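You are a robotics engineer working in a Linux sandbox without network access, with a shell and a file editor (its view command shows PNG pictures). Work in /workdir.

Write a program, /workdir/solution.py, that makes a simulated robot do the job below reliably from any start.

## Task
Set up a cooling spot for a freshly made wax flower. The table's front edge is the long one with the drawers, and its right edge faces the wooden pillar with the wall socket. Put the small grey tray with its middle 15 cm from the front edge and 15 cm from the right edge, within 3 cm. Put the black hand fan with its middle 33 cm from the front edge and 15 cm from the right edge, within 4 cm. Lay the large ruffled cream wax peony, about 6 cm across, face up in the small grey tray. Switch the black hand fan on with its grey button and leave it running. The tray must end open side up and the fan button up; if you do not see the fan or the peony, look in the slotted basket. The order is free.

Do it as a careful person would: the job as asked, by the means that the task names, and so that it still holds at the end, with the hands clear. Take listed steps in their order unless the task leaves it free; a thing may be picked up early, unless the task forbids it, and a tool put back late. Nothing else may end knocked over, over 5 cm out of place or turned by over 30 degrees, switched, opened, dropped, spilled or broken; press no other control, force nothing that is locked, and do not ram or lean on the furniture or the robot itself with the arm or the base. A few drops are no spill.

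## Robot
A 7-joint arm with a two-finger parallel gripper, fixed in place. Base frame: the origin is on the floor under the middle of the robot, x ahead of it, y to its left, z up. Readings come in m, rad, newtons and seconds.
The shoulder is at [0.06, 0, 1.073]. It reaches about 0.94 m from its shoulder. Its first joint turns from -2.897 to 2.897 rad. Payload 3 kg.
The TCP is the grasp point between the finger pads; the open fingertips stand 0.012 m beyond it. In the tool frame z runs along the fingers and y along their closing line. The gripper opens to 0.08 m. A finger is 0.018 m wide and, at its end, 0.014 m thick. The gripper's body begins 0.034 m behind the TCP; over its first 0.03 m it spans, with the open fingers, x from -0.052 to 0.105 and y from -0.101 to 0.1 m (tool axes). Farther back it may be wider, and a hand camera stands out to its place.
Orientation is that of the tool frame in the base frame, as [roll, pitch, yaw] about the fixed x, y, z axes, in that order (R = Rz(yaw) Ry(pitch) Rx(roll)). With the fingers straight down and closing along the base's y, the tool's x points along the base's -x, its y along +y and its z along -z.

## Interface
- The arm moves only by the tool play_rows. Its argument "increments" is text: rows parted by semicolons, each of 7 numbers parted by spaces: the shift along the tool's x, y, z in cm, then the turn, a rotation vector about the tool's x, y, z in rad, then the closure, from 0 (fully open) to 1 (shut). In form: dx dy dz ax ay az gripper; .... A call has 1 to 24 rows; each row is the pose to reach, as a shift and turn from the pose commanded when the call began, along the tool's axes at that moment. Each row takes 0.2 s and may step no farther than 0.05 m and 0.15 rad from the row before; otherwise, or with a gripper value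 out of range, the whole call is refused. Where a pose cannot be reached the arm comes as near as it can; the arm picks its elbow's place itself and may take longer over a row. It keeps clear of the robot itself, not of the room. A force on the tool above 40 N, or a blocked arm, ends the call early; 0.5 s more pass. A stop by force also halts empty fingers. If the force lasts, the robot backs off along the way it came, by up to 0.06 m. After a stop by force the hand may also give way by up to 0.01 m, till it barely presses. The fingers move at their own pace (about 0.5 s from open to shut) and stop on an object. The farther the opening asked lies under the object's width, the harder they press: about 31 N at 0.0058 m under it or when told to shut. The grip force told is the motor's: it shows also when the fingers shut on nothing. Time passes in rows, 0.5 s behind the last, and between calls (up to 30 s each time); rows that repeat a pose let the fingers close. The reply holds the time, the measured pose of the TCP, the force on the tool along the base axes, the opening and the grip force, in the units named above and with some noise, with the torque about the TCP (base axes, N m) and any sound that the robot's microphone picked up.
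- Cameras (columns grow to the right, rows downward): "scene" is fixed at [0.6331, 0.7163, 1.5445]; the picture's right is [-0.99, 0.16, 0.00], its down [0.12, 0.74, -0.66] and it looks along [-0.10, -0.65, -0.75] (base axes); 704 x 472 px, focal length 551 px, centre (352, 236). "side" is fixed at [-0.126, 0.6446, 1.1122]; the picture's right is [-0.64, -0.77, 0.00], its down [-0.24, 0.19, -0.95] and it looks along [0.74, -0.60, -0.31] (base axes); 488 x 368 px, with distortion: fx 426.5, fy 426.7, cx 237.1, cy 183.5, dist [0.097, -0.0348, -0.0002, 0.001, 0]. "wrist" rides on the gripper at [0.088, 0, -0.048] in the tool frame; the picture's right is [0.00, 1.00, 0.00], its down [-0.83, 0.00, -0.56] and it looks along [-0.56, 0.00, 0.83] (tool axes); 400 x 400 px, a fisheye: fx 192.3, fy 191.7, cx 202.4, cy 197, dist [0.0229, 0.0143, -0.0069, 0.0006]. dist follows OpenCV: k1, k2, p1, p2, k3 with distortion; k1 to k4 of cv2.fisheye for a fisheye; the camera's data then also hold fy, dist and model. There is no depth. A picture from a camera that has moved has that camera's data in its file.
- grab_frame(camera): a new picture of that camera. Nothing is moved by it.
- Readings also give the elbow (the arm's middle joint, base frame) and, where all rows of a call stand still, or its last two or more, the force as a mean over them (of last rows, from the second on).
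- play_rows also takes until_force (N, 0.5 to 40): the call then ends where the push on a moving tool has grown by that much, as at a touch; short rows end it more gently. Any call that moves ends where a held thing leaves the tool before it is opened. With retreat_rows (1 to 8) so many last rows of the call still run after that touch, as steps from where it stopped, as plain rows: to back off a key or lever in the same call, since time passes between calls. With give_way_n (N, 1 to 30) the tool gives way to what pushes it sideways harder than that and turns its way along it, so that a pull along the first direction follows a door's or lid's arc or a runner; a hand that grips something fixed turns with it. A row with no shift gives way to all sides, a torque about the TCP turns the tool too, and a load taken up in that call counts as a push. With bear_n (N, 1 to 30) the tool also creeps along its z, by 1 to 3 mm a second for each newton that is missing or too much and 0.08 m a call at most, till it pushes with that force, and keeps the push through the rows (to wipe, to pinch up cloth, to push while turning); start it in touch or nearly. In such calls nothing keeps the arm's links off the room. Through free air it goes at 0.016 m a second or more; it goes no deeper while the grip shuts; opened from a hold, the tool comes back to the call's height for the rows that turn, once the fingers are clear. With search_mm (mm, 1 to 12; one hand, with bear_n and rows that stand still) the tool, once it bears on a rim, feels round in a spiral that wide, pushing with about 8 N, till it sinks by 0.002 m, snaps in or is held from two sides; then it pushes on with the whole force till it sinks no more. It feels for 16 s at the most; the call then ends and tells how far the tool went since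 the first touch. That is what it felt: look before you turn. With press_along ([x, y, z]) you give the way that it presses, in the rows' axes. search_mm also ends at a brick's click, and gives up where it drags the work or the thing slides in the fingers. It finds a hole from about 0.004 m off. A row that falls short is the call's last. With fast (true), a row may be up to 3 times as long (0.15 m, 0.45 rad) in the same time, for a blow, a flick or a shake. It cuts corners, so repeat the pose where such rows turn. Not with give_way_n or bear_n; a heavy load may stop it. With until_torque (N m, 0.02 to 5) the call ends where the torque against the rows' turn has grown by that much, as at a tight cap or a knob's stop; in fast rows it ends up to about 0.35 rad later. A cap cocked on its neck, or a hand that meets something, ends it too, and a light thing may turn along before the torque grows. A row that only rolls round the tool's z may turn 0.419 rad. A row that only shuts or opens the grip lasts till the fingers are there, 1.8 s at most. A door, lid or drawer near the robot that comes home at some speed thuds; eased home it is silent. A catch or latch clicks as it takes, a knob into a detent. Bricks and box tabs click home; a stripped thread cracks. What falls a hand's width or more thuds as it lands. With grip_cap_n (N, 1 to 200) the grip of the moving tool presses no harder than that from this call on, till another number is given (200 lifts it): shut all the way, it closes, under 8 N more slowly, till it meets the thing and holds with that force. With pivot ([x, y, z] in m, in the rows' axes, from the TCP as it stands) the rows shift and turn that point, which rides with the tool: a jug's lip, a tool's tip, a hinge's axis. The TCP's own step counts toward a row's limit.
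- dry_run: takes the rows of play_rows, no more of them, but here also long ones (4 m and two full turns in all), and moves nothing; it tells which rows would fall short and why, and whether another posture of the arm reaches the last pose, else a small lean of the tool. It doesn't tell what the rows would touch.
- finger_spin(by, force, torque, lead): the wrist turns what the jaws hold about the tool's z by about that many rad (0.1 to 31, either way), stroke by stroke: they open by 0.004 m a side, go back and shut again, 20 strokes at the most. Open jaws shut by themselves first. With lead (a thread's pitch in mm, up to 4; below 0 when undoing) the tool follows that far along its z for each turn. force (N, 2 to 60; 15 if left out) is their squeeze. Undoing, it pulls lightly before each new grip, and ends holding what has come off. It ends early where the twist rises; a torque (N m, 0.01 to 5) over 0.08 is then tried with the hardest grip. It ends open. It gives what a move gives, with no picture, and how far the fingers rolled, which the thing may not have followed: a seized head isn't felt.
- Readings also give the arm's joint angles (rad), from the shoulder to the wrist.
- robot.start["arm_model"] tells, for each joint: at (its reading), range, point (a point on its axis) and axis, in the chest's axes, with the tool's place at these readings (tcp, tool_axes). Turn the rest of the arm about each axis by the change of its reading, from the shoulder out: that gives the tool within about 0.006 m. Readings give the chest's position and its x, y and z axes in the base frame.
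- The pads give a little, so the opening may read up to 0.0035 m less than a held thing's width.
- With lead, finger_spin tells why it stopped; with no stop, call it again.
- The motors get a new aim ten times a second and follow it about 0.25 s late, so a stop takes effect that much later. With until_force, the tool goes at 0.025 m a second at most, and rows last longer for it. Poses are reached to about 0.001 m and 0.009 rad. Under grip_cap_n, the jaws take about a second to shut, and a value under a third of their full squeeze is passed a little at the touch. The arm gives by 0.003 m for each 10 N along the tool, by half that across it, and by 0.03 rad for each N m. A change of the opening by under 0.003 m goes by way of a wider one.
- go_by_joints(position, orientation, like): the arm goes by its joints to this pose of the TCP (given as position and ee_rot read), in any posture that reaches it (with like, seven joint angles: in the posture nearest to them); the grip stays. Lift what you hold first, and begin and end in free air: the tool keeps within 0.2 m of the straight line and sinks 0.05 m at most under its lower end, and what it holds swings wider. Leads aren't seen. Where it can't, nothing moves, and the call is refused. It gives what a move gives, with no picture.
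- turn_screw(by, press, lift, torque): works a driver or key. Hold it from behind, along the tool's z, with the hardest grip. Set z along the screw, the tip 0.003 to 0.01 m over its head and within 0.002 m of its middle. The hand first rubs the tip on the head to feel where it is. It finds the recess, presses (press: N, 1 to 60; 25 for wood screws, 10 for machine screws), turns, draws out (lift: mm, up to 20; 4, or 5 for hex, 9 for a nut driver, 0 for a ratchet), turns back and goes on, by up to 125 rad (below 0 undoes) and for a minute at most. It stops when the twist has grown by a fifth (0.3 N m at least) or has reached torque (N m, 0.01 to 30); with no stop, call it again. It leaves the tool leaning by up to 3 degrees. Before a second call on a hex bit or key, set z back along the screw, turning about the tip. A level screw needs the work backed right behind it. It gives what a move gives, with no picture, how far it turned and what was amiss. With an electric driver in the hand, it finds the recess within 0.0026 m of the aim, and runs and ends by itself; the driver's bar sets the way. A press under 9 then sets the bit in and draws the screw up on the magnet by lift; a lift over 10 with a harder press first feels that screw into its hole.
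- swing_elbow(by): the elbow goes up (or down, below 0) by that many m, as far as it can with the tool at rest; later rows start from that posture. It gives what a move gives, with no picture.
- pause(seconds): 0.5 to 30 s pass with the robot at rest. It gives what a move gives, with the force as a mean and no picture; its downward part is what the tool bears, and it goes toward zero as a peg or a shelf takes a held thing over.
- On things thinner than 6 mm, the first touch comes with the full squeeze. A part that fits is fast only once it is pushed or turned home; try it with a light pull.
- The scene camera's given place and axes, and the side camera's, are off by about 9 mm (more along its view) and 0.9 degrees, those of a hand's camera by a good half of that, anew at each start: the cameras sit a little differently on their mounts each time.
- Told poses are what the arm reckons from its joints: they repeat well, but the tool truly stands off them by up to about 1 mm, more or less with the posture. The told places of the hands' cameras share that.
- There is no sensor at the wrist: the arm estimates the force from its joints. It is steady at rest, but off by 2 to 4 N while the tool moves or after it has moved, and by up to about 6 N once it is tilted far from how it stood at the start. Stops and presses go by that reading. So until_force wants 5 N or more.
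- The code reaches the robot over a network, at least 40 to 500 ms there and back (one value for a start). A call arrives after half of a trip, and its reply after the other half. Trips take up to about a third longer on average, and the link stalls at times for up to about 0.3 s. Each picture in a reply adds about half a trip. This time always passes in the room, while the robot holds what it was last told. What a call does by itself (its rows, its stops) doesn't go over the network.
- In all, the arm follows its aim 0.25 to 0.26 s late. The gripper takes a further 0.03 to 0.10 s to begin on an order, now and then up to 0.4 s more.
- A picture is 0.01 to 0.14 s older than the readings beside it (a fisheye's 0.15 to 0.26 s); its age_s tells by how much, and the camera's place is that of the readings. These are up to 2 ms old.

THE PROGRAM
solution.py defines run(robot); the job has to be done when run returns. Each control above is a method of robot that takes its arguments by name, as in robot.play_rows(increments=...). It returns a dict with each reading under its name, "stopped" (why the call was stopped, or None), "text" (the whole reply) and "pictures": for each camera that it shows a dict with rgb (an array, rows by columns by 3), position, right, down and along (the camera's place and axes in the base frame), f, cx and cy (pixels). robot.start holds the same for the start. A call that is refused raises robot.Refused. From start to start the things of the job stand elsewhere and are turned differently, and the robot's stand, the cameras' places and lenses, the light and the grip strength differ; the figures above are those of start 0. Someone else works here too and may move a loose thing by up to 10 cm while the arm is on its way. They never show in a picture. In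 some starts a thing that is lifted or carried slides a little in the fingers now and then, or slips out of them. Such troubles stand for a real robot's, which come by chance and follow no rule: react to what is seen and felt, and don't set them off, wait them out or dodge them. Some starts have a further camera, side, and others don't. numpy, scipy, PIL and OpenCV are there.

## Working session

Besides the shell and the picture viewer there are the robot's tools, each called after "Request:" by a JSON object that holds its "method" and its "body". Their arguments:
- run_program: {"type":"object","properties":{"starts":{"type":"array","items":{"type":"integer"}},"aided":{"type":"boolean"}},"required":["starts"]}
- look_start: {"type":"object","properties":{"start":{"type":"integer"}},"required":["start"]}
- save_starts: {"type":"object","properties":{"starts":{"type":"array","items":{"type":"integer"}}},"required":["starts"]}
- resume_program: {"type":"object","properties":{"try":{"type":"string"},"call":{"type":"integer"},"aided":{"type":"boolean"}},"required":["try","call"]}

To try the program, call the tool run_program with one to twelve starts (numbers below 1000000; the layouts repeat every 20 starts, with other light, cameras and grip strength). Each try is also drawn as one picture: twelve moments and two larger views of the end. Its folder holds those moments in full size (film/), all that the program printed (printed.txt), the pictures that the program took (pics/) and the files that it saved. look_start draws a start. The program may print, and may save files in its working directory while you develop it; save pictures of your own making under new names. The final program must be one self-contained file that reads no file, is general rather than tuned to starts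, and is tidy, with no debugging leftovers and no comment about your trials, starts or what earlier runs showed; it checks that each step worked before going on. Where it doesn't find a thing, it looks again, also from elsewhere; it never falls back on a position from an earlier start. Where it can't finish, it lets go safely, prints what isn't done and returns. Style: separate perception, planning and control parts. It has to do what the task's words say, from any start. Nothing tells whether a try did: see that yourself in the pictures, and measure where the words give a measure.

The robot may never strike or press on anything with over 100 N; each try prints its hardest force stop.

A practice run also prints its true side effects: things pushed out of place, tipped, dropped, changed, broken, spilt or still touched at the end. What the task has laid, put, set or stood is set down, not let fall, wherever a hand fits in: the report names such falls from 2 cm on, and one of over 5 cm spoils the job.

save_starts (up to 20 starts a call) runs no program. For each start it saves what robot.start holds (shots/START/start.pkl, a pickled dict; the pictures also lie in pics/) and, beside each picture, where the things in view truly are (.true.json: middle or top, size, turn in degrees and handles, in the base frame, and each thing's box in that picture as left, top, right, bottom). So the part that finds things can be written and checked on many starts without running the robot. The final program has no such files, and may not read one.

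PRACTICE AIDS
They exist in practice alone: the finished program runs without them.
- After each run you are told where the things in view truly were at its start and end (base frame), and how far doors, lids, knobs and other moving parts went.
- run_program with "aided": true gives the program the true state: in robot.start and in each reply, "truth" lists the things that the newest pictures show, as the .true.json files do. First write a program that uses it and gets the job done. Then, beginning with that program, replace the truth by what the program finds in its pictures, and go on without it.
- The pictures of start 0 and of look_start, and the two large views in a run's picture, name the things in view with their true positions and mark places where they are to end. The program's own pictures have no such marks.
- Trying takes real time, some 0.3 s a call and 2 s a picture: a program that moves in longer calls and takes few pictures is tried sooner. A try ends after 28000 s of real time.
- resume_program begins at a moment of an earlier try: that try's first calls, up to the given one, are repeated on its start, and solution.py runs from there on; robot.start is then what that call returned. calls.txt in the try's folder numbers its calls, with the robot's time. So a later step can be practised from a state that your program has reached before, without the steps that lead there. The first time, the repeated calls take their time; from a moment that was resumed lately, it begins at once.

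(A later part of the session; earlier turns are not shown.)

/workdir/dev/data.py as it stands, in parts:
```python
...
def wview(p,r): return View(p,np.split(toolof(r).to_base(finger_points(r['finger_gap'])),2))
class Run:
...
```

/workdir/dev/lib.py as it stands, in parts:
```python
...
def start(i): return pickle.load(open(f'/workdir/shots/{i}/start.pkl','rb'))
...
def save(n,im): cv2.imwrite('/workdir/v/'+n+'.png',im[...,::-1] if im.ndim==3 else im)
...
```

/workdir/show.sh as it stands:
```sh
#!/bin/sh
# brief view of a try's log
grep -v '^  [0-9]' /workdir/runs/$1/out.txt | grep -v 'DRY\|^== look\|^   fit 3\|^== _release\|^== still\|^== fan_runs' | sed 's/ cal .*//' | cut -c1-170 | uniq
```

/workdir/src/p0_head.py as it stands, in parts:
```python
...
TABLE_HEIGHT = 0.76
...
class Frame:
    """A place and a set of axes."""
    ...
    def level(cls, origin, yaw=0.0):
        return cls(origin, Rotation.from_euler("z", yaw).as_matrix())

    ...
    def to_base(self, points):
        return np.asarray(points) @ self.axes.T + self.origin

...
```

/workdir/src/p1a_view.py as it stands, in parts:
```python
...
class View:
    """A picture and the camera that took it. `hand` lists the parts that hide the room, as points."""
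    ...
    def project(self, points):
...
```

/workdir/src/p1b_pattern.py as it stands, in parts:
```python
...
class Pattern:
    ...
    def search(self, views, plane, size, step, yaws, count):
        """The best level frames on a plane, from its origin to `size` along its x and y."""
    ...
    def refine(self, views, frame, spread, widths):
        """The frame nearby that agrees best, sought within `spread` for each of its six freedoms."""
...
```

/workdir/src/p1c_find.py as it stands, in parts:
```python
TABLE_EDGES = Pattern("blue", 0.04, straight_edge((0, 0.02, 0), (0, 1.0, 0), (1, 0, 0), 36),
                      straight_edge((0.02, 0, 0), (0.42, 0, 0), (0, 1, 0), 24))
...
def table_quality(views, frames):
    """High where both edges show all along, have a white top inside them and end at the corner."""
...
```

Request:
{"method": "run_program", "body": {"starts": [42,43,44,46,47,48], "aided": true}}

```text
start 42: the program ran to its end; ended at 702 s after 421 calls; force stops 2, the hardest at 40 N; side effects: none; picture: runs/012_start42/film.png
truly, at the start (base frame, m): small weighing tray middle [0.491, 0.48, 0.766], turned -109.0 degrees; white desk top top [0.49, 0.35, 0.76], turned -90.0 degrees; black hand fan middle [0.801, 0.342, 0.831], turned -103.0 degrees; large wax peony middle [0.799, 0.229, 0.826], turned -70.0 degrees; small weighing tray top [0.491, 0.48, 0.763], turned -109.0 degrees; black hand fan button middle [0.802, 0.348, 0.829], slid to -0.0 (shut 0.0, open 0.002)
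truly, at the end (base frame, m): small weighing tray middle [0.428, 0.303, 0.766], turned -104.0 degrees; white desk top top [0.49, 0.35, 0.76], turned -90.0 degrees; black hand fan middle [0.611, 0.308, 0.783], turned 121.0 degrees; large wax peony middle [0.429, 0.307, 0.778], turned -61.0 degrees; small weighing tray top [0.428, 0.303, 0.763], turned -104.0 degrees; black hand fan button middle [0.614, 0.303, 0.781], slid to -0.0 (shut 0.0, open 0.002); black hand fan rotor middle [0.637, 0.265, 0.796], turned to 1893633.4 degrees (shut 0.0, open 360.0); small five-petal silicone mould middle [0.759, 0.242, 0.798], turned -90.0 degrees; blue hand fan button middle [0.761, 0.338, 0.808], slid to -0.0 (shut 0.0, open 0.002); stick box middle [0.759, 0.273, 0.775], turned -90.0 degrees; blue hand fan middle [0.76, 0.346, 0.792], turned -87.0 degrees; blue hand fan rotor middle [0.758, 0.385, 0.803], turned to -0.0 degrees (shut 0.0, open 360.0); slotted basket middle [0.781, 0.312, 0.795], turned -90.0 degrees; wick tab box middle [0.812, 0.229, 0.788], turned -90.0 degrees; seven-petal silicone mould middle [0.634, 0.498, 0.771], turned -75.0 degrees; wick box middle [0.812, 0.339, 0.786], turned -90.0 degrees
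truly, parts that move: black hand fan button slides from 0 (shut) to 2 (open) mm: -0 at the start, -0 to 1.1 on the way, -0 at the end; tare button slides from 0 (shut) to 2 (open) mm: -0 at the start, -0 to -0 on the way, -0 at the end; scale power button slides from 0 (shut) to 2 (open) mm: -0 at the start, -0 to -0 on the way, -0 at the end; blue hand fan button slides from 0 (shut) to 2 (open) mm: -0 at the start, -0 to -0 on the way, -0 at the end; blue hand fan rotor turns from 0 (shut) to 360 (open) degrees: 0 at the start, 0 to 0 on the way, -0 at the end; black hand fan rotor turns from 0 (shut) to 360 (open) degrees: 0 at the start, -0.4 to 1.89363e+06 on the way, 1.89363e+06 at the end; lockable drawer slides from 0 (shut) to 330 (open) mm: 0 at the start, 0 to 0 on the way, 0 at the end
place_fan: dev drop
place_fan: dev drop
place_peony: dev drop
place_peony: the fingers missed the peony
place_peony: stopped in row 7: the held thing left the tool; the commanded pose is now the measured one
place_peony: stopped in row 1: the held thing left the tool; the commanded pose is now the measured one
place_peony: dev drop
All done.

start 43: the program ran to its end; ended at 1067 s after 570 calls; force stops 0; side effects: none; picture: runs/012_start43/film.png
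truly, at the start (base frame, m): small weighing tray middle [0.482, 0.407, 0.766], turned -109.0 degrees; white desk top top [0.49, 0.3, 0.76], turned -90.0 degrees; black hand fan middle [0.801, 0.292, 0.831], turned -103.0 degrees; large wax peony middle [0.799, 0.179, 0.826], turned -70.0 degrees; small weighing tray top [0.482, 0.407, 0.763], turned -109.0 degrees; black hand fan button middle [0.802, 0.298, 0.829], slid to -0.0 (shut 0.0, open 0.002); tare button middle [0.45, 0.504, 0.783], slid to -0.0 (shut 0.0, open 0.002); scale power button middle [0.556, 0.505, 0.784], slid to -0.0 (shut 0.0, open 0.002); drawer lock middle [0.296, 0.48, 0.712], turned to -0.0 degrees (shut 0.0, open 90.0); digital scale middle [0.5, 0.603, 0.78], turned 0.0 degrees; seven-petal silicone mould middle [0.634, 0.448, 0.771], turned -75.0 degrees; lockable drawer middle [0.444, 0.484, 0.64], slid to 0.0 (shut 0.0, open 0.33)
truly, at the end (base frame, m): small weighing tray middle [0.431, 0.258, 0.766], turned -110.0 degrees; white desk top top [0.49, 0.3, 0.76], turned -90.0 degrees; black hand fan middle [0.623, 0.262, 0.783], turned -66.0 degrees; large wax peony middle [0.43, 0.257, 0.778], turned 170.0 degrees; small weighing tray top [0.431, 0.258, 0.763], turned -110.0 degrees; black hand fan button middle [0.62, 0.268, 0.781], slid to -0.0 (shut 0.0, open 0.002); black hand fan rotor middle [0.602, 0.308, 0.796], turned to 8907628.8 degrees (shut 0.0, open 360.0); small five-petal silicone mould middle [0.76, 0.193, 0.798], turned -90.0 degrees; blue hand fan button middle [0.762, 0.288, 0.808], slid to -0.0 (shut 0.0, open 0.002); stick box middle [0.76, 0.224, 0.775], turned -90.0 degrees; blue hand fan middle [0.762, 0.296, 0.792], turned -87.0 degrees; blue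 hand fan rotor middle [0.76, 0.335, 0.803], turned to 0.0 degrees (shut 0.0, open 360.0); slotted basket middle [0.782, 0.263, 0.795], turned -90.0 degrees; wick tab box middle [0.811, 0.186, 0.788], turned -91.0 degrees; seven-petal silicone mould middle [0.634, 0.448, 0.771], turned -75.0 degrees; wick box middle [0.813, 0.293, 0.786], turned -91.0 degrees
truly, parts that move: black hand fan button slides from 0 (shut) to 2 (open) mm: -0 at the start, -0 to 1.3 on the way, -0 at the end; tare button slides from 0 (shut) to 2 (open) mm: -0 at the start, -0 to -0 on the way, -0 at the end; scale power button slides from 0 (shut) to 2 (open) mm: -0 at the start, -0 to -0 on the way, -0 at the end; drawer lock turns from 0 (shut) to 90 (open) degrees: -0 at the start, -0 to -0 on the way, -0 at the end; lockable drawer slides from 0 (shut) to 330 (open) mm: 0 at the start, 0 to 0 on the way, 0 at the end; blue hand fan button slides from 0 (shut) to 2 (open) mm: -0 at the start, -0 to -0 on the way, -0 at the end; blue hand fan rotor turns from 0 (shut) to 360 (open) degrees: 0 at the start, 0 to 0 on the way, 0 at the end; black hand fan rotor turns from 0 (shut) to 360 (open) degrees: 0 at the start, -0.5 to 8.90763e+06 on the way, 8.90763e+06 at the end
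place_fan: dev drop
place_peony: dev drop
place_peony: the peony is no longer seen where it was
place_peony: stopped in row 8: the held thing left the tool; the commanded pose is now the measured one
place_peony: dev drop
All done.

start 44: the program ran to its end; ended at 529 s after 338 calls; force stops 0; side effects: none; picture: runs/012_start44/film.png
truly, at the start (base frame, m): small weighing tray middle [0.49, 0.35, 0.766], turned -109.0 degrees; white desk top top [0.49, 0.25, 0.76], turned -90.0 degrees; black hand fan middle [0.801, 0.242, 0.831], turned -103.0 degrees; large wax peony middle [0.799, 0.129, 0.826], turned -70.0 degrees; small weighing tray top [0.49, 0.35, 0.763], turned -109.0 degrees; black hand fan button middle [0.802, 0.247, 0.829], slid to -0.0 (shut 0.0, open 0.002); tare button middle [0.45, 0.454, 0.783], slid to -0.0 (shut 0.0, open 0.002); digital scale middle [0.5, 0.552, 0.78], turned 0.0 degrees; scale power button middle [0.556, 0.455, 0.784], slid to -0.0 (shut 0.0, open 0.002); five-petal silicone mould middle [0.37, 0.775, 0.776], turned -90.0 degrees
truly, at the end (base frame, m): small weighing tray middle [0.43, 0.207, 0.766], turned -110.0 degrees; white desk top top [0.49, 0.25, 0.76], turned -90.0 degrees; black hand fan middle [0.613, 0.207, 0.783], turned -100.0 degrees; large wax peony middle [0.429, 0.205, 0.778], turned 173.0 degrees; small weighing tray top [0.43, 0.207, 0.763], turned -110.0 degrees; black hand fan button middle [0.614, 0.213, 0.781], slid to -0.0 (shut 0.0, open 0.002); black hand fan rotor middle [0.621, 0.257, 0.796], turned to 1882434.9 degrees (shut 0.0, open 360.0); small five-petal silicone mould middle [0.76, 0.142, 0.798], turned -90.0 degrees; blue hand fan button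 middle [0.763, 0.237, 0.808], slid to -0.0 (shut 0.0, open 0.002); stick box middle [0.761, 0.173, 0.775], turned -91.0 degrees; blue hand fan middle [0.762, 0.246, 0.792], turned -87.0 degrees; blue hand fan rotor middle [0.76, 0.285, 0.803], turned to -0.0 degrees (shut 0.0, open 360.0); slotted basket middle [0.784, 0.212, 0.795], turned -91.0 degrees; wick tab box middle [0.812, 0.131, 0.788], turned -91.0 degrees; seven-petal silicone mould middle [0.634, 0.398, 0.771], turned -75.0 degrees; wick box middle [0.813, 0.239, 0.786], turned -90.0 degrees
truly, parts that move: black hand fan button slides from 0 (shut) to 2 (open) mm: -0 at the start, -0 to 1.1 on the way, -0 at the end; tare button slides from 0 (shut) to 2 (open) mm: -0 at the start, -0 to -0 on the way, -0 at the end; scale power button slides from 0 (shut) to 2 (open) mm: -0 at the start, -0 to -0 on the way, -0 at the end; blue hand fan button slides from 0 (shut) to 2 (open) mm: -0 at the start, -0 to -0 on the way, -0 at the end; blue hand fan rotor turns from 0 (shut) to 360 (open) degrees: 0 at the start, 0 to 0 on the way, -0 at the end; black hand fan rotor turns from 0 (shut) to 360 (open) degrees: 0 at the start, -0.8 to 1.88243e+06 on the way, 1.88243e+06 at the end; lockable drawer slides from 0 (shut) to 330 (open) mm: 0 at the start, 0 to 0 on the way, 0 at the end
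place_fan: dev drop
place_peony: dev drop
place_peony: dev drop
place_peony: the peony is no longer seen where it was
All done.

start 46: the program ran to its end; ended at 2247 s after 967 calls; force stops 0; side effects: black hand fan was let fall 2 cm into its place; picture: runs/012_start46/film.png
truly, at the start (base frame, m): small weighing tray middle [0.517, 0.41, 0.766], turned -109.0 degrees; white desk top top [0.49, 0.3, 0.76], turned -90.0 degrees; black hand fan middle [0.801, 0.292, 0.831], turned -103.0 degrees; large wax peony middle [0.799, 0.179, 0.826], turned -70.0 degrees; small weighing tray top [0.517, 0.41, 0.763], turned -109.0 degrees
truly, at the end (base frame, m): small weighing tray middle [0.431, 0.257, 0.766], turned -110.0 degrees; white desk top top [0.49, 0.3, 0.76], turned -90.0 degrees; black hand fan middle [0.796, 0.28, 0.828], turned -103.0 degrees; large wax peony middle [0.432, 0.257, 0.778], turned 33.0 degrees; small weighing tray top [0.431, 0.257, 0.763], turned -110.0 degrees; small five-petal silicone mould middle [0.758, 0.184, 0.798], turned -88.0 degrees; stick box middle [0.762, 0.232, 0.775], turned -91.0 degrees; blue hand fan button middle [0.764, 0.299, 0.808], slid to -0.0 (shut 0.0, open 0.002); blue hand fan middle [0.764, 0.308, 0.792], turned -87.0 degrees; blue hand fan rotor middle [0.762, 0.347, 0.804], turned to -0.0 degrees (shut 0.0, open 360.0); slotted basket middle [0.784, 0.27, 0.795], turned -91.0 degrees; wick tab box middle [0.814, 0.187, 0.788], turned -91.0 degrees; seven-petal silicone mould middle [0.634, 0.448, 0.771], turned -75.0 degrees; wick box middle [0.816, 0.296, 0.786], turned -91.0 degrees; scale power button middle [0.556, 0.505, 0.784], slid to -0.0 (shut 0.0, open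 0.002); tare button middle [0.45, 0.504, 0.783], slid to -0.0 (shut 0.0, open 0.002)
truly, parts that move: scale power button slides from 0 (shut) to 2 (open) mm: -0 at the start, -0 to -0 on the way, -0 at the end; tare button slides from 0 (shut) to 2 (open) mm: -0 at the start, -0 to -0 on the way, -0 at the end; blue hand fan rotor turns from 0 (shut) to 360 (open) degrees: 0 at the start, 0 to 0 on the way, -0 at the end; black hand fan rotor turns from 0 (shut) to 360 (open) degrees: 0 at the start, 0 to 0 on the way, -0 at the end; drawer lock turns from 0 (shut) to 90 (open) degrees: -0 at the start, -0 to -0 on the way, -0 at the end; black hand fan button slides from 0 (shut) to 2 (open) mm: -0 at the start, -0 to -0 on the way, -0 at the end; blue hand fan button slides from 0 (shut) to 2 (open) mm: -0 at the start, -0 to -0 on the way, -0 at the end; lockable drawer slides from 0 (shut) to 330 (open) mm: 0 at the start, 0 to 0 on the way, 0 at the end
 to the fan
place_fan: no clear way to grip the fan
place_fan: no clear way to grip the fan
place_fan: the fingers met something on their way to the fan
place_fan: the fingers met something on their way to the fan
place_peony: dev drop
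place_peony: stopped in row 5: the held thing left the tool; the commanded pose is now the measured one
place_peony: dev drop
place_peony: stopped in row 7: the held thing left the tool; the commanded pose is now the measured one
start_fan: the fan does not lie flat
start_fan: the fan does not lie flat
start_fan: the fan does not lie flat
start_fan: the fan does not lie flat
start_fan: the fan does not lie flat
start_fan: the fan does not lie flat
place_fan: the fingers met something on their way to the fan
place_fan: the fingers met something on their way to the fan
place_fan: the fingers met something on their way to the fan
place_fan: the fingers met something on their way to the fan
place_fan: the fingers met something on their way to the fan
place_fan: the fingers met something on their way to the fan
start_fan: the fan does not lie flat
start_fan: the fan does not lie flat
start_fan: the fan does not lie flat
start_fan: the fan does not lie flat
start_fan: the fan does not lie flat
start_fan: the fan does not lie flat
place_fan: the fingers met something on their way to the fan
place_fan: the fingers met something on their way to the fan
place_fan: the fingers met something on their way to the fan
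place_fan: the fingers met something on their way to the fan
place_fan: the fingers met something on their way to the fan
place_fan: the fingers met something on their way to the fan
start_fan: the fan does not lie flat
start_fan: the fan does not lie flat
start_fan: the fan does not lie flat
start_fan: the fan does not lie flat
start_fan: the fan does not lie flat
start_fan: the fan does not lie flat
place_fan: the fingers met something on their way to the fan
place_fan: the fingers met something on their way to the fan
place_fan: the fingers met something on their way to the fan
place_fan: the fingers met something on their way to the fan
place_fan: the fingers met something on their way to the fan
place_fan: the fingers met something on their way to the fan
start_fan: the fan does not lie flat
start_fan: the fan does not lie flat
start_fan: the fan does not lie flat
start_fan: the fan does not lie flat
start_fan: the fan does not lie flat
start_fan: the fan does not lie flat
Not done: the fan in its place; the fan running

start 47: the program ran to its end; ended at 712 s after 409 calls; force stops 0; side effects: none; picture: runs/012_start47/film.png
truly, at the start (base frame, m): small weighing tray middle [0.516, 0.356, 0.766], turned -109.0 degrees; white desk top top [0.49, 0.25, 0.76], turned -90.0 degrees; black hand fan middle [0.801, 0.242, 0.831], turned -103.0 degrees; large wax peony middle [0.799, 0.129, 0.826], turned -70.0 degrees; small weighing tray top [0.516, 0.356, 0.763], turned -109.0 degrees
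truly, at the end (base frame, m): small weighing tray middle [0.432, 0.208, 0.766], turned -109.0 degrees; white desk top top [0.49, 0.25, 0.76], turned -90.0 degrees; black hand fan middle [0.612, 0.21, 0.783], turned -80.0 degrees; large wax peony middle [0.431, 0.207, 0.778], turned -85.0 degrees; small weighing tray top [0.432, 0.208, 0.763], turned -109.0 degrees; black hand fan rotor middle [0.603, 0.259, 0.796], turned to 2012894.6 degrees (shut 0.0, open 360.0); small five-petal silicone mould middle [0.76, 0.145, 0.798], turned -90.0 degrees; blue hand fan button middle [0.761, 0.242, 0.808], slid to -0.0 (shut 0.0, open 0.002); stick box middle [0.76, 0.176, 0.775], turned -90.0 degrees; blue hand fan middle [0.761, 0.25, 0.792], turned -87.0 degrees; blue hand fan rotor middle [0.758, 0.289, 0.803], turned to 0.0 degrees (shut 0.0, open 360.0); slotted basket middle [0.781, 0.215, 0.795], turned -90.0 degrees; wick tab box middle [0.812, 0.139, 0.788], turned -90.0 degrees; seven-petal silicone mould middle [0.634, 0.398, 0.771], turned -75.0 degrees; wick box middle [0.812, 0.246, 0.786], turned -90.0 degrees; scale power button middle [0.556, 0.455, 0.784], slid to -0.0 (shut 0.0, open 0.002)
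truly, parts that move: tare button slides from 0 (shut) to 2 (open) mm: -0 at the start, -0 to -0 on the way, -0 at the end; scale power button slides from 0 (shut) to 2 (open) mm: -0 at the start, -0 to -0 on the way, -0 at the end; drawer lock turns from 0 (shut) to 90 (open) degrees: -0 at the start, -0 to -0 on the way, -0 at the end; blue hand fan rotor turns from 0 (shut) to 360 (open) degrees: 0 at the start, 0 to 0 on the way, 0 at the end; blue hand fan button slides from 0 (shut) to 2 (open) mm: -0 at the start, -0 to -0 on the way, -0 at the end; black hand fan button slides from 0 (shut) to 2 (open) mm: -0 at the start, -0 to 1.1 on the way, -0 at the end; black hand fan rotor turns from 0 (shut) to 360 (open) degrees: 0 at the start, -0.1 to 2.01289e+06 on the way, 2.01289e+06 at the end; lockable drawer slides from 0 (shut) to 330 (open) mm: 0 at the start, 0 to 0 on the way, 0 at the end
place_fan: dev drop
place_fan: dev drop
place_fan: dev drop
place_peony: dev drop
place_peony: dev drop
place_peony: the fingers missed the peony
All done.

start 48: the program ran to its end; ended at 2550 s after 1537 calls; force stops 0; side effects: none; picture: runs/012_start48/film.png
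truly, at the start (base frame, m): small weighing tray middle [0.552, 0.408, 0.766], turned -109.0 degrees; white desk top top [0.54, 0.3, 0.76], turned -90.0 degrees; black hand fan middle [0.851, 0.292, 0.831], turned -103.0 degrees; large wax peony middle [0.849, 0.179, 0.826], turned -70.0 degrees; small weighing tray top [0.552, 0.408, 0.763], turned -109.0 degrees; black hand fan button middle [0.852, 0.298, 0.829], slid to -0.0 (shut 0.0, open 0.002); tare button middle [0.5, 0.504, 0.783], slid to -0.0 (shut 0.0, open 0.002); scale power button middle [0.606, 0.505, 0.784], slid to -0.0 (shut 0.0, open 0.002)
truly, at the end (base frame, m): small weighing tray middle [0.486, 0.108, 0.766], turned -158.0 degrees; white desk top top [0.54, 0.3, 0.76], turned -90.0 degrees; black hand fan middle [0.862, 0.307, 0.831], turned -93.0 degrees; large wax peony middle [0.485, 0.11, 0.778], turned 136.0 degrees; small weighing tray top [0.486, 0.108, 0.763], turned -158.0 degrees; black hand fan button middle [0.863, 0.313, 0.829], slid to -0.0 (shut 0.0, open 0.002); small five-petal silicone mould middle [0.81, 0.197, 0.798], turned -90.0 degrees; stick box middle [0.81, 0.228, 0.775], turned -90.0 degrees; wick tab box middle [0.86, 0.189, 0.788], turned -91.0 degrees; blue hand fan button middle [0.812, 0.293, 0.808], slid to -0.0 (shut 0.0, open 0.002); slotted basket middle [0.832, 0.27, 0.795], turned -89.0 degrees; blue hand fan middle [0.811, 0.301, 0.792], turned -87.0 degrees; blue hand fan rotor middle [0.809, 0.34, 0.803], turned to -0.0 degrees (shut 0.0, open 360.0); wick box middle [0.862, 0.299, 0.786], turned -90.0 degrees; black hand fan rotor middle [0.865, 0.357, 0.844], turned to 0.0 degrees (shut 0.0, open 360.0)
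truly, parts that move: black hand fan button slides from 0 (shut) to 2 (open) mm: -0 at the start, -0 to -0 on the way, -0 at the end; tare button slides from 0 (shut) to 2 (open) mm: -0 at the start, -0 to -0 on the way, -0 at the end; scale power button slides from 0 (shut) to 2 (open) mm: -0 at the start, -0 to -0 on the way, -0 at the end; blue hand fan button slides from 0 (shut) to 2 (open) mm: -0 at the start, -0 to -0 on the way, -0 at the end; blue hand fan rotor turns from 0 (shut) to 360 (open) degrees: 0 at the start, 0 to 0 on the way, -0 at the end; black hand fan rotor turns from 0 (shut) to 360 (open) degrees: 0 at the start, 0 to 0.1 on the way, 0 at the end; lockable drawer slides from 0 (shut) to 330 (open) mm: 0 at the start, 0 to 0 on the way, 0 at the end
o clear way to grip the peony
place_peony: no clear way to grip the peony
place_peony: no clear way to grip the peony
place_peony: no clear way to grip the peony
place_peony: no clear way to grip the peony
start_fan: no clear way to press the button
start_fan: no clear way to press the button
start_fan: no clear way to press the button
start_fan: no clear way to press the button
start_fan: no clear way to press the button
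start_fan: no clear way to press the button
place_fan: no clear way to set the fan down
place_fan: no clear way to set the fan down
place_fan: no clear way to set the fan down
place_fan: no clear way to set the fan down
place_fan: no clear way to set the fan down
place_fan: no clear way to set the fan down
place_peony: no clear way to grip the peony
place_peony: no clear way to grip the peony
place_peony: no clear way to grip the peony
place_peony: no clear way to grip the peony
place_peony: no clear way to grip the peony
place_peony: no clear way to grip the peony
start_fan: no clear way to press the button
start_fan: no clear way to press the button
start_fan: no clear way to press the button
start_fan: no clear way to press the button
start_fan: no clear way to press the button
start_fan: no clear way to press the button
place_fan: no clear way to set the fan down
place_fan: stopped in row 5: the held thing left the tool; the commanded pose is now the measured one
place_fan: no clear way to set the fan down
place_fan: no clear way to set the fan down
place_fan: no clear way to set the fan down
place_fan: no clear way to set the fan down
place_peony: the peony is no longer seen where it was
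place_peony: dev drop
start_fan: no clear way to press the button
start_fan: no clear way to press the button
start_fan: no clear way to press the button
start_fan: no clear way to press the button
start_fan: no clear way to press the button
start_fan: no clear way to press the button
place_fan: no clear way to set the fan down
place_fan: no clear way to set the fan down
place_fan: no clear way to set the fan down
place_fan: no clear way to set the fan down
place_fan: no clear way to set the fan down
place_fan: no clear way to set the fan down
start_fan: no clear way to press the button
start_fan: no clear way to press the button
start_fan: no clear way to press the button
start_fan: no clear way to press the button
start_fan: no clear way to press the button
start_fan: no clear way to press the button
Not done: the fan in its place; the fan running
```

```bash
cd /workdir; ./show.sh 012_start48 | head -42
```

```text
== _find_table
== survey
LOC basket [0.5   0.302 0.   ] yaw 90 tilt 0 err  
TABLE [ 0.333 -0.042  0.76 ] 0.32442966598124795
LOC tray [0.221 0.45  0.   ] yaw 161 tilt 0 err [-0.5  1.   0. ] 0
== _pick tray
   fit 1 0.60 moved 0.8
== _set_down
   SETDOWN [0.482 0.108 0.776 1.926 0.    0.   ] tilt 0
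TRUTH tray [0.552, 0.408, 0.766] -> [0.486, 0.108, 0.766] -158.0 0
LOC tray [0.153 0.15  0.   ] yaw 112 tilt 0 err [-1.   0.4  0. ] 0
LOC fan [0.52  0.332 0.049] yaw 77 tilt 0 err [-0.6  0.6  0.6] 0
== _pick fan
   fit 1 0.55 moved 0.2
== _set_down
== let_go
LOC fan [0.52  0.332 0.049] yaw 76 tilt 0 err [ 0.1 -0.   0.6] 0
== _pick fan
   fit 1 0.56 moved 0.2
== _set_down
== let_go
LOC fan [0.521 0.333 0.049] yaw 77 tilt 0 err [-0.6  1.   0.7] 0
== _pick fan
   fit 1 0.55 moved 0.3
== _set_down
== let_go
LOC fan [0.521 0.335 0.049] yaw 77 tilt 0 err [-0.4  0.3  0.7] 0
== _pick fan
   fit 1 0.54 moved 0.2
== _set_down
== let_go
LOC fan [0.521 0.336 0.049] yaw 77 tilt 0 err [0.1 0.2 1. ] 0
== _pick fan
   fit 1 0.53 moved 0.5
== _set_down
== let_go
LOC fan [0.522 0.336 0.049] yaw 76 tilt 1 err [-0.6 -0.1  0.7] 0
== _pick fan
   fit 1 0.53 moved 0.3
== _set_down
== let_go
LOC peony [0.518 0.221 0.051] yaw 0 tilt 0 err [-0.   2.1  0.2] 0
```

View /workdir/runs/012_start48/film.png

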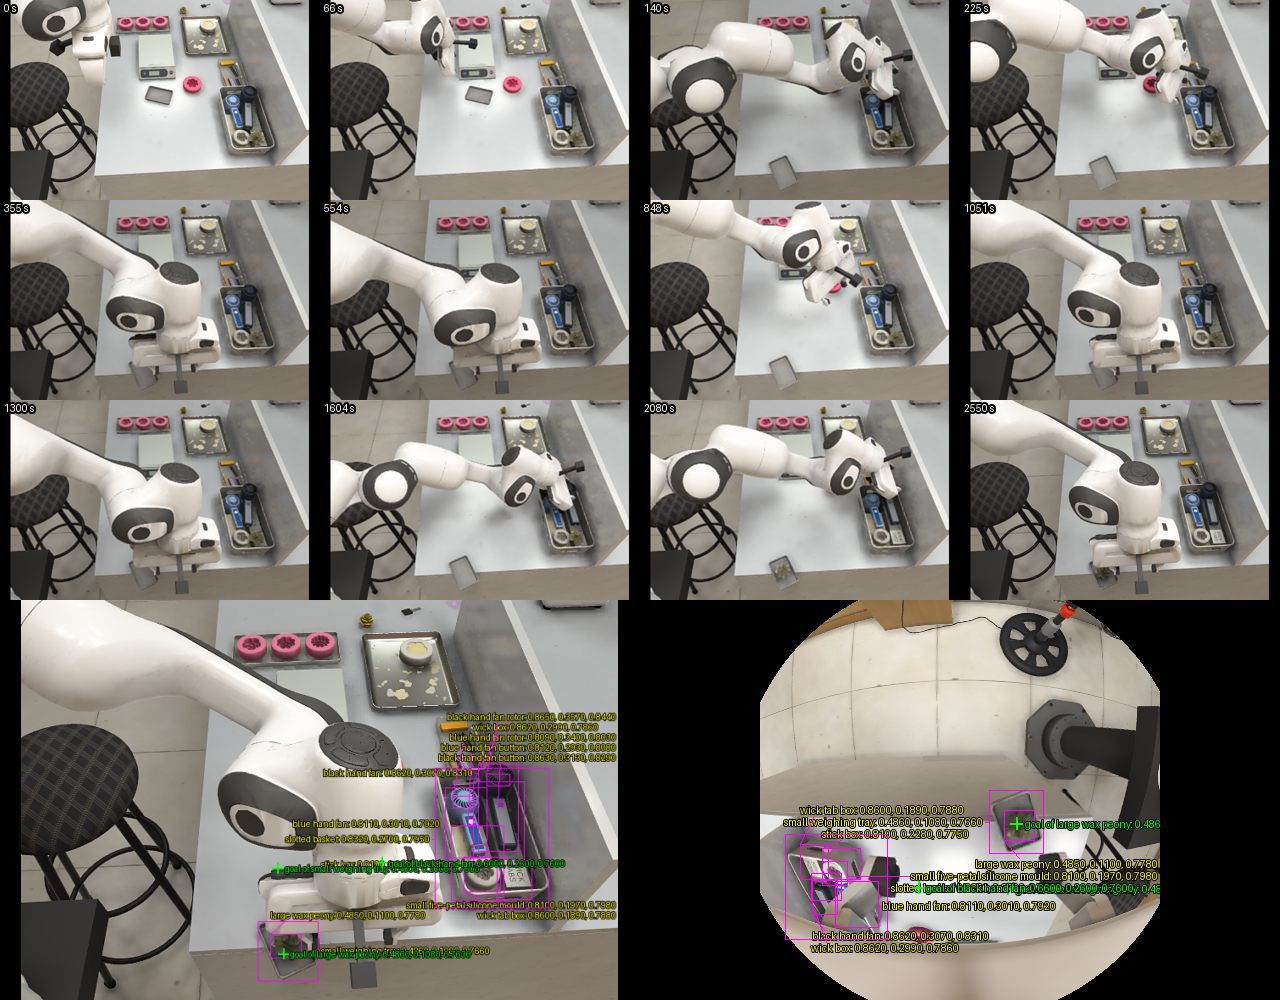

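```bash
cd /workdir/dev; cat > t1.py <<'E'
from data import *
np.set_printoptions(precision=3)
r=Run('012_start48')
vs=[View(r.start['pictures']['scene'])]+[wview(l['pictures']['wrist'],l['reading']) for l in r.log if l['tag']=='_find_table']
print(len(vs))
def draw(v,f,im,c):
    for p in v.project(f.to_base(TABLE_EDGES.points)).round().astype(int): cv2.circle(im,tuple(p.tolist()),2,c,-1)
for k in range(2,len(vs)+1):
    views=vs[:k]
    floor_plan, found = Frame.level([-0.6, -1.0, TABLE_HEIGHT]), []
    for guess in TABLE_EDGES.search(views, floor_plan, (1.7, 2.0), 0.015, np.radians(range(0, 360, 2)), 12)+[r.table]:
        frames = [TABLE_EDGES.refine([view], guess, (0.015, 0.015, 0, 0, 0, 0.03), (0.015, 0.005)) for view in views]
        print(k,guess.origin,round(np.degrees(guess.yaw)),round(table_quality(views, frames),2),[f.origin[:2] for f in frames])
ims=[]
for v in vs:
    im=v.rgb.copy(); draw(v,r.table,im,(0,255,0)); draw(v,Frame.level([0.333,-0.042,0.76]),im,(255,0,0)); ims.append(cv2.resize(im,None,fx=350/im.shape[0],fy=350/im.shape[0]))
save('a',np.hstack(ims))
E
python3 t1.py
```

```text
3
2 [0.33 0.11 0.76] 2 0.45 [array([0.342, 0.116]), array([0.332, 0.104])]
2 [0.315 0.59  0.76 ] -86 0.28 [array([0.332, 0.602]), array([0.326, 0.6  ])]
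2 [0.765 0.11  0.76 ] 88 0.31 [array([0.756, 0.117]), array([0.778, 0.112])]
2 [0.435 0.14  0.76 ] -6 0.16 [array([0.472, 0.127]), array([0.457, 0.115])]
2 [0.315 0.14  0.76 ] -8 0.44 [array([0.336, 0.124]), array([0.332, 0.104])]
2 [ 0.345 -0.085  0.76 ] 2 0.56 [array([ 0.353, -0.079]), array([ 0.335, -0.079])]
2 [0.66  0.785 0.76 ] -172 0.33 [array([0.676, 0.791]), array([0.652, 0.774])]
2 [0.36  0.395 0.76 ] -98 0.19 [array([0.336, 0.405]), array([0.336, 0.357])]
2 [0.855 0.71  0.76 ] 168 0.24 [array([0.838, 0.72 ]), array([0.828, 0.69 ])]
2 [0.9   0.125 0.76 ] 94 0.06 [array([0.903, 0.119]), array([0.876, 0.105])]
2 [0.63  0.545 0.76 ] 82 0.22 [array([0.683, 0.571]), array([0.649, 0.543])]
2 [0.69 0.56 0.76] 94 0.21 [array([0.682, 0.572]), array([0.664, 0.547])]
2 [0.33 0.11 0.76] 0 0.45 [array([0.342, 0.116]), array([0.332, 0.104])]
3 [0.33 0.11 0.76] 2 0.47 [array([0.342, 0.116]), array([0.332, 0.104]), array([0.33 , 0.105])]
3 [0.315 0.11  0.76 ] -2 0.47 [array([0.34 , 0.123]), array([0.332, 0.104]), array([0.33 , 0.105])]
3 [0.315 0.59  0.76 ] -86 0.28 [array([0.332, 0.602]), array([0.326, 0.6  ]), array([0.322, 0.594])]
3 [ 0.345 -0.04   0.76 ] 2 0.55 [array([ 0.351, -0.05 ]), array([ 0.326, -0.037]), array([ 0.333, -0.053])]
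3 [0.345 0.395 0.76 ] -96 0.16 [array([0.347, 0.392]), array([0.336, 0.357]), array([0.332, 0.367])]
3 [0.765 0.11  0.76 ] 90 0.37 [array([0.756, 0.117]), array([0.778, 0.112]), array([0.771, 0.102])]
3 [ 0.345 -0.22   0.76 ] 2 0.28 [array([ 0.353, -0.148]), array([ 0.334, -0.214]), array([ 0.345, -0.216])]
3 [0.9   0.125 0.76 ] 94 0.11 [array([0.903, 0.119]), array([0.876, 0.105]), array([0.883, 0.108])]
3 [0.255 0.095 0.76 ] 2 0.15 [array([0.275, 0.123]), array([0.262, 0.081]), array([0.197, 0.105])]
3 [0.54 0.53 0.76] -130 0.09 [array([0.537, 0.528]), array([0.526, 0.509]), array([0.524, 0.513])]
3 [0.36  0.275 0.76 ] -106 0.11 [array([0.372, 0.299]), array([0.348, 0.257]), array([0.338, 0.24 ])]
3 [ 0.315 -0.025  0.76 ] -2 0.55 [array([ 0.35 , -0.023]), array([ 0.325, -0.037]), array([ 0.333, -0.052])]
3 [0.33 0.11 0.76] 0 0.47 [array([0.342, 0.116]), array([0.332, 0.104]), array([0.33 , 0.105])]
```

View /workdir/v/a.png

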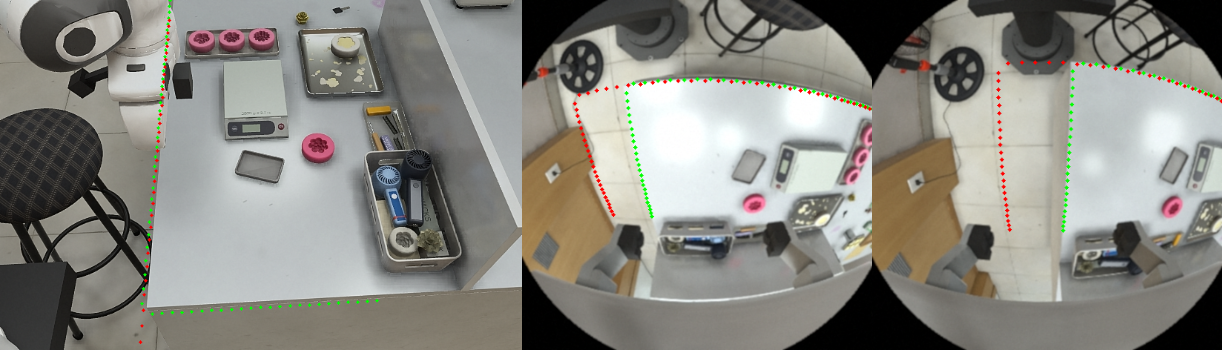

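Request:
{"method": "save_starts", "body": {"starts": [100,101,102,103,104,105,106,107,108,109,110,111,112,113,114,115,116,117,118,119]}}

```text
shots/100: start.pkl, pics/000_scene.true.json, pics/000_wrist.true.json, pics/000_side.true.json
shots/101: start.pkl, pics/000_scene.true.json, pics/000_wrist.true.json, pics/000_side.true.json
shots/102: start.pkl, pics/000_scene.true.json, pics/000_wrist.true.json, pics/000_side.true.json
shots/103: start.pkl, pics/000_scene.true.json, pics/000_wrist.true.json, pics/000_side.true.json
shots/104: start.pkl, pics/000_scene.true.json, pics/000_wrist.true.json, pics/000_side.true.json
shots/105: start.pkl, pics/000_scene.true.json, pics/000_wrist.true.json, pics/000_side.true.json
shots/106: start.pkl, pics/000_scene.true.json, pics/000_wrist.true.json, pics/000_side.true.json
shots/107: start.pkl, pics/000_scene.true.json, pics/000_wrist.true.json, pics/000_side.true.json
shots/108: start.pkl, pics/000_scene.true.json, pics/000_wrist.true.json, pics/000_side.true.json
shots/109: start.pkl, pics/000_scene.true.json, pics/000_wrist.true.json, pics/000_side.true.json
shots/110: start.pkl, pics/000_scene.true.json, pics/000_wrist.true.json, pics/000_side.true.json
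shots/111: start.pkl, pics/000_scene.true.json, pics/000_wrist.true.json, pics/000_side.true.json
shots/112: start.pkl, pics/000_scene.true.json, pics/000_wrist.true.json, pics/000_side.true.json
shots/113: start.pkl, pics/000_scene.true.json, pics/000_wrist.true.json, pics/000_side.true.json
shots/114: start.pkl, pics/000_scene.true.json, pics/000_wrist.true.json, pics/000_side.true.json
shots/115: start.pkl, pics/000_scene.true.json, pics/000_wrist.true.json, pics/000_side.true.json
shots/116: start.pkl, pics/000_scene.true.json, pics/000_wrist.true.json, pics/000_side.true.json
shots/117: start.pkl, pics/000_scene.true.json, pics/000_wrist.true.json, pics/000_side.true.json
shots/118: start.pkl, pics/000_scene.true.json, pics/000_wrist.true.json, pics/000_side.true.json
shots/119: start.pkl, pics/000_scene.true.json, pics/000_wrist.true.json, pics/000_side.true.json
```

Request:
{"method": "save_starts", "body": {"starts": [120,121,122,123,124,125,126,127,128,129,130,131,132,133,134,135,136,137,138,139]}}

```text
shots/120: start.pkl, pics/000_scene.true.json, pics/000_wrist.true.json, pics/000_side.true.json
shots/121: start.pkl, pics/000_scene.true.json, pics/000_wrist.true.json, pics/000_side.true.json
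shots/122: start.pkl, pics/000_scene.true.json, pics/000_wrist.true.json, pics/000_side.true.json
shots/123: start.pkl, pics/000_scene.true.json, pics/000_wrist.true.json, pics/000_side.true.json
shots/124: start.pkl, pics/000_scene.true.json, pics/000_wrist.true.json, pics/000_side.true.json
shots/125: start.pkl, pics/000_scene.true.json, pics/000_wrist.true.json, pics/000_side.true.json
shots/126: start.pkl, pics/000_scene.true.json, pics/000_wrist.true.json, pics/000_side.true.json
shots/127: start.pkl, pics/000_scene.true.json, pics/000_wrist.true.json, pics/000_side.true.json
shots/128: start.pkl, pics/000_scene.true.json, pics/000_wrist.true.json, pics/000_side.true.json
shots/129: start.pkl, pics/000_scene.true.json, pics/000_wrist.true.json, pics/000_side.true.json
shots/130: start.pkl, pics/000_scene.true.json, pics/000_wrist.true.json, pics/000_side.true.json
shots/131: start.pkl, pics/000_scene.true.json, pics/000_wrist.true.json, pics/000_side.true.json
shots/132: start.pkl, pics/000_scene.true.json, pics/000_wrist.true.json, pics/000_side.true.json
shots/133: start.pkl, pics/000_scene.true.json, pics/000_wrist.true.json, pics/000_side.true.json
shots/134: start.pkl, pics/000_scene.true.json, pics/000_wrist.true.json, pics/000_side.true.json
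shots/135: start.pkl, pics/000_scene.true.json, pics/000_wrist.true.json, pics/000_side.true.json
shots/136: start.pkl, pics/000_scene.true.json, pics/000_wrist.true.json, pics/000_side.true.json
shots/137: start.pkl, pics/000_scene.true.json, pics/000_wrist.true.json, pics/000_side.true.json
shots/138: start.pkl, pics/000_scene.true.json, pics/000_wrist.true.json, pics/000_side.true.json
shots/139: start.pkl, pics/000_scene.true.json, pics/000_wrist.true.json, pics/000_side.true.json
```

Request:
{"method": "save_starts", "body": {"starts": [48,141,161,181,201,148,168,188,153,173,154,174,140,160,145,150,155,157,158,159]}}

```text
shots/48: start.pkl, pics/000_scene.true.json, pics/000_wrist.true.json, pics/000_side.true.json
shots/141: start.pkl, pics/000_scene.true.json, pics/000_wrist.true.json, pics/000_side.true.json
shots/161: start.pkl, pics/000_scene.true.json, pics/000_wrist.true.json, pics/000_side.true.json
shots/181: start.pkl, pics/000_scene.true.json, pics/000_wrist.true.json, pics/000_side.true.json
shots/201: start.pkl, pics/000_scene.true.json, pics/000_wrist.true.json, pics/000_side.true.json
shots/148: start.pkl, pics/000_scene.true.json, pics/000_wrist.true.json, pics/000_side.true.json
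shots/168: start.pkl, pics/000_scene.true.json, pics/000_wrist.true.json, pics/000_side.true.json
shots/188: start.pkl, pics/000_scene.true.json, pics/000_wrist.true.json, pics/000_side.true.json
shots/153: start.pkl, pics/000_scene.true.json, pics/000_wrist.true.json, pics/000_side.true.json
shots/173: start.pkl, pics/000_scene.true.json, pics/000_wrist.true.json, pics/000_side.true.json
shots/154: start.pkl, pics/000_scene.true.json, pics/000_wrist.true.json, pics/000_side.true.json
shots/174: start.pkl, pics/000_scene.true.json, pics/000_wrist.true.json, pics/000_side.true.json
shots/140: start.pkl, pics/000_scene.true.json, pics/000_wrist.true.json, pics/000_side.true.json
shots/160: start.pkl, pics/000_scene.true.json, pics/000_wrist.true.json, pics/000_side.true.json
shots/145: start.pkl, pics/000_scene.true.json, pics/000_wrist.true.json, pics/000_side.true.json
shots/150: start.pkl, pics/000_scene.true.json, pics/000_wrist.true.json, pics/000_side.true.json
shots/155: start.pkl, pics/000_scene.true.json, pics/000_wrist.true.json, pics/000_side.true.json
shots/157: start.pkl, pics/000_scene.true.json, pics/000_wrist.true.json, pics/000_side.true.json
shots/158: start.pkl, pics/000_scene.true.json, pics/000_wrist.true.json, pics/000_side.true.json
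shots/159: start.pkl, pics/000_scene.true.json, pics/000_wrist.true.json, pics/000_side.true.json
```

```bash
cd /workdir/dev; cat >> data.py <<'E'
def logs_of(v,sg=0.7):
    logs = np.log(cv2.GaussianBlur(v.rgb.astype(np.float32), (0, 0), sg) + 8)
    shown = logs[(v.valid > 0) & (v.rgb.max(2) < 250)]; light = shown.mean(1)
    return logs - np.median(shown[light >= np.percentile(light, 70)], 0)
def startviews(i):
    s=start(i); return [View(s['pictures']['scene']),wview(s['pictures']['wrist'],s)]
SHOTS=sorted(int(os.path.basename(d)) for d in glob.glob('/workdir/shots/*'))
E
cat > t1.py <<'E'
from data import *
rows=[]
for i in (48,101,113,154,130):
    row=[]
    for v in startviews(i):
        R,G,B=cv2.split(logs_of(v)); h=190
        t=np.minimum(B,0)*0.5+np.minimum(3*(B-R),0.1)
        for im in (v.rgb,np.dstack([np.clip(200+250*t,0,255)*v.valid]*3).astype(np.uint8)):
            row.append(cv2.resize(im,(int(h*1.5) if im.shape[1]>400 else h,h),interpolation=cv2.INTER_AREA))
    rows.append(np.hstack(row))
save('a',np.vstack(rows))
E
python3 t1.py
```

```text
(no output)
```

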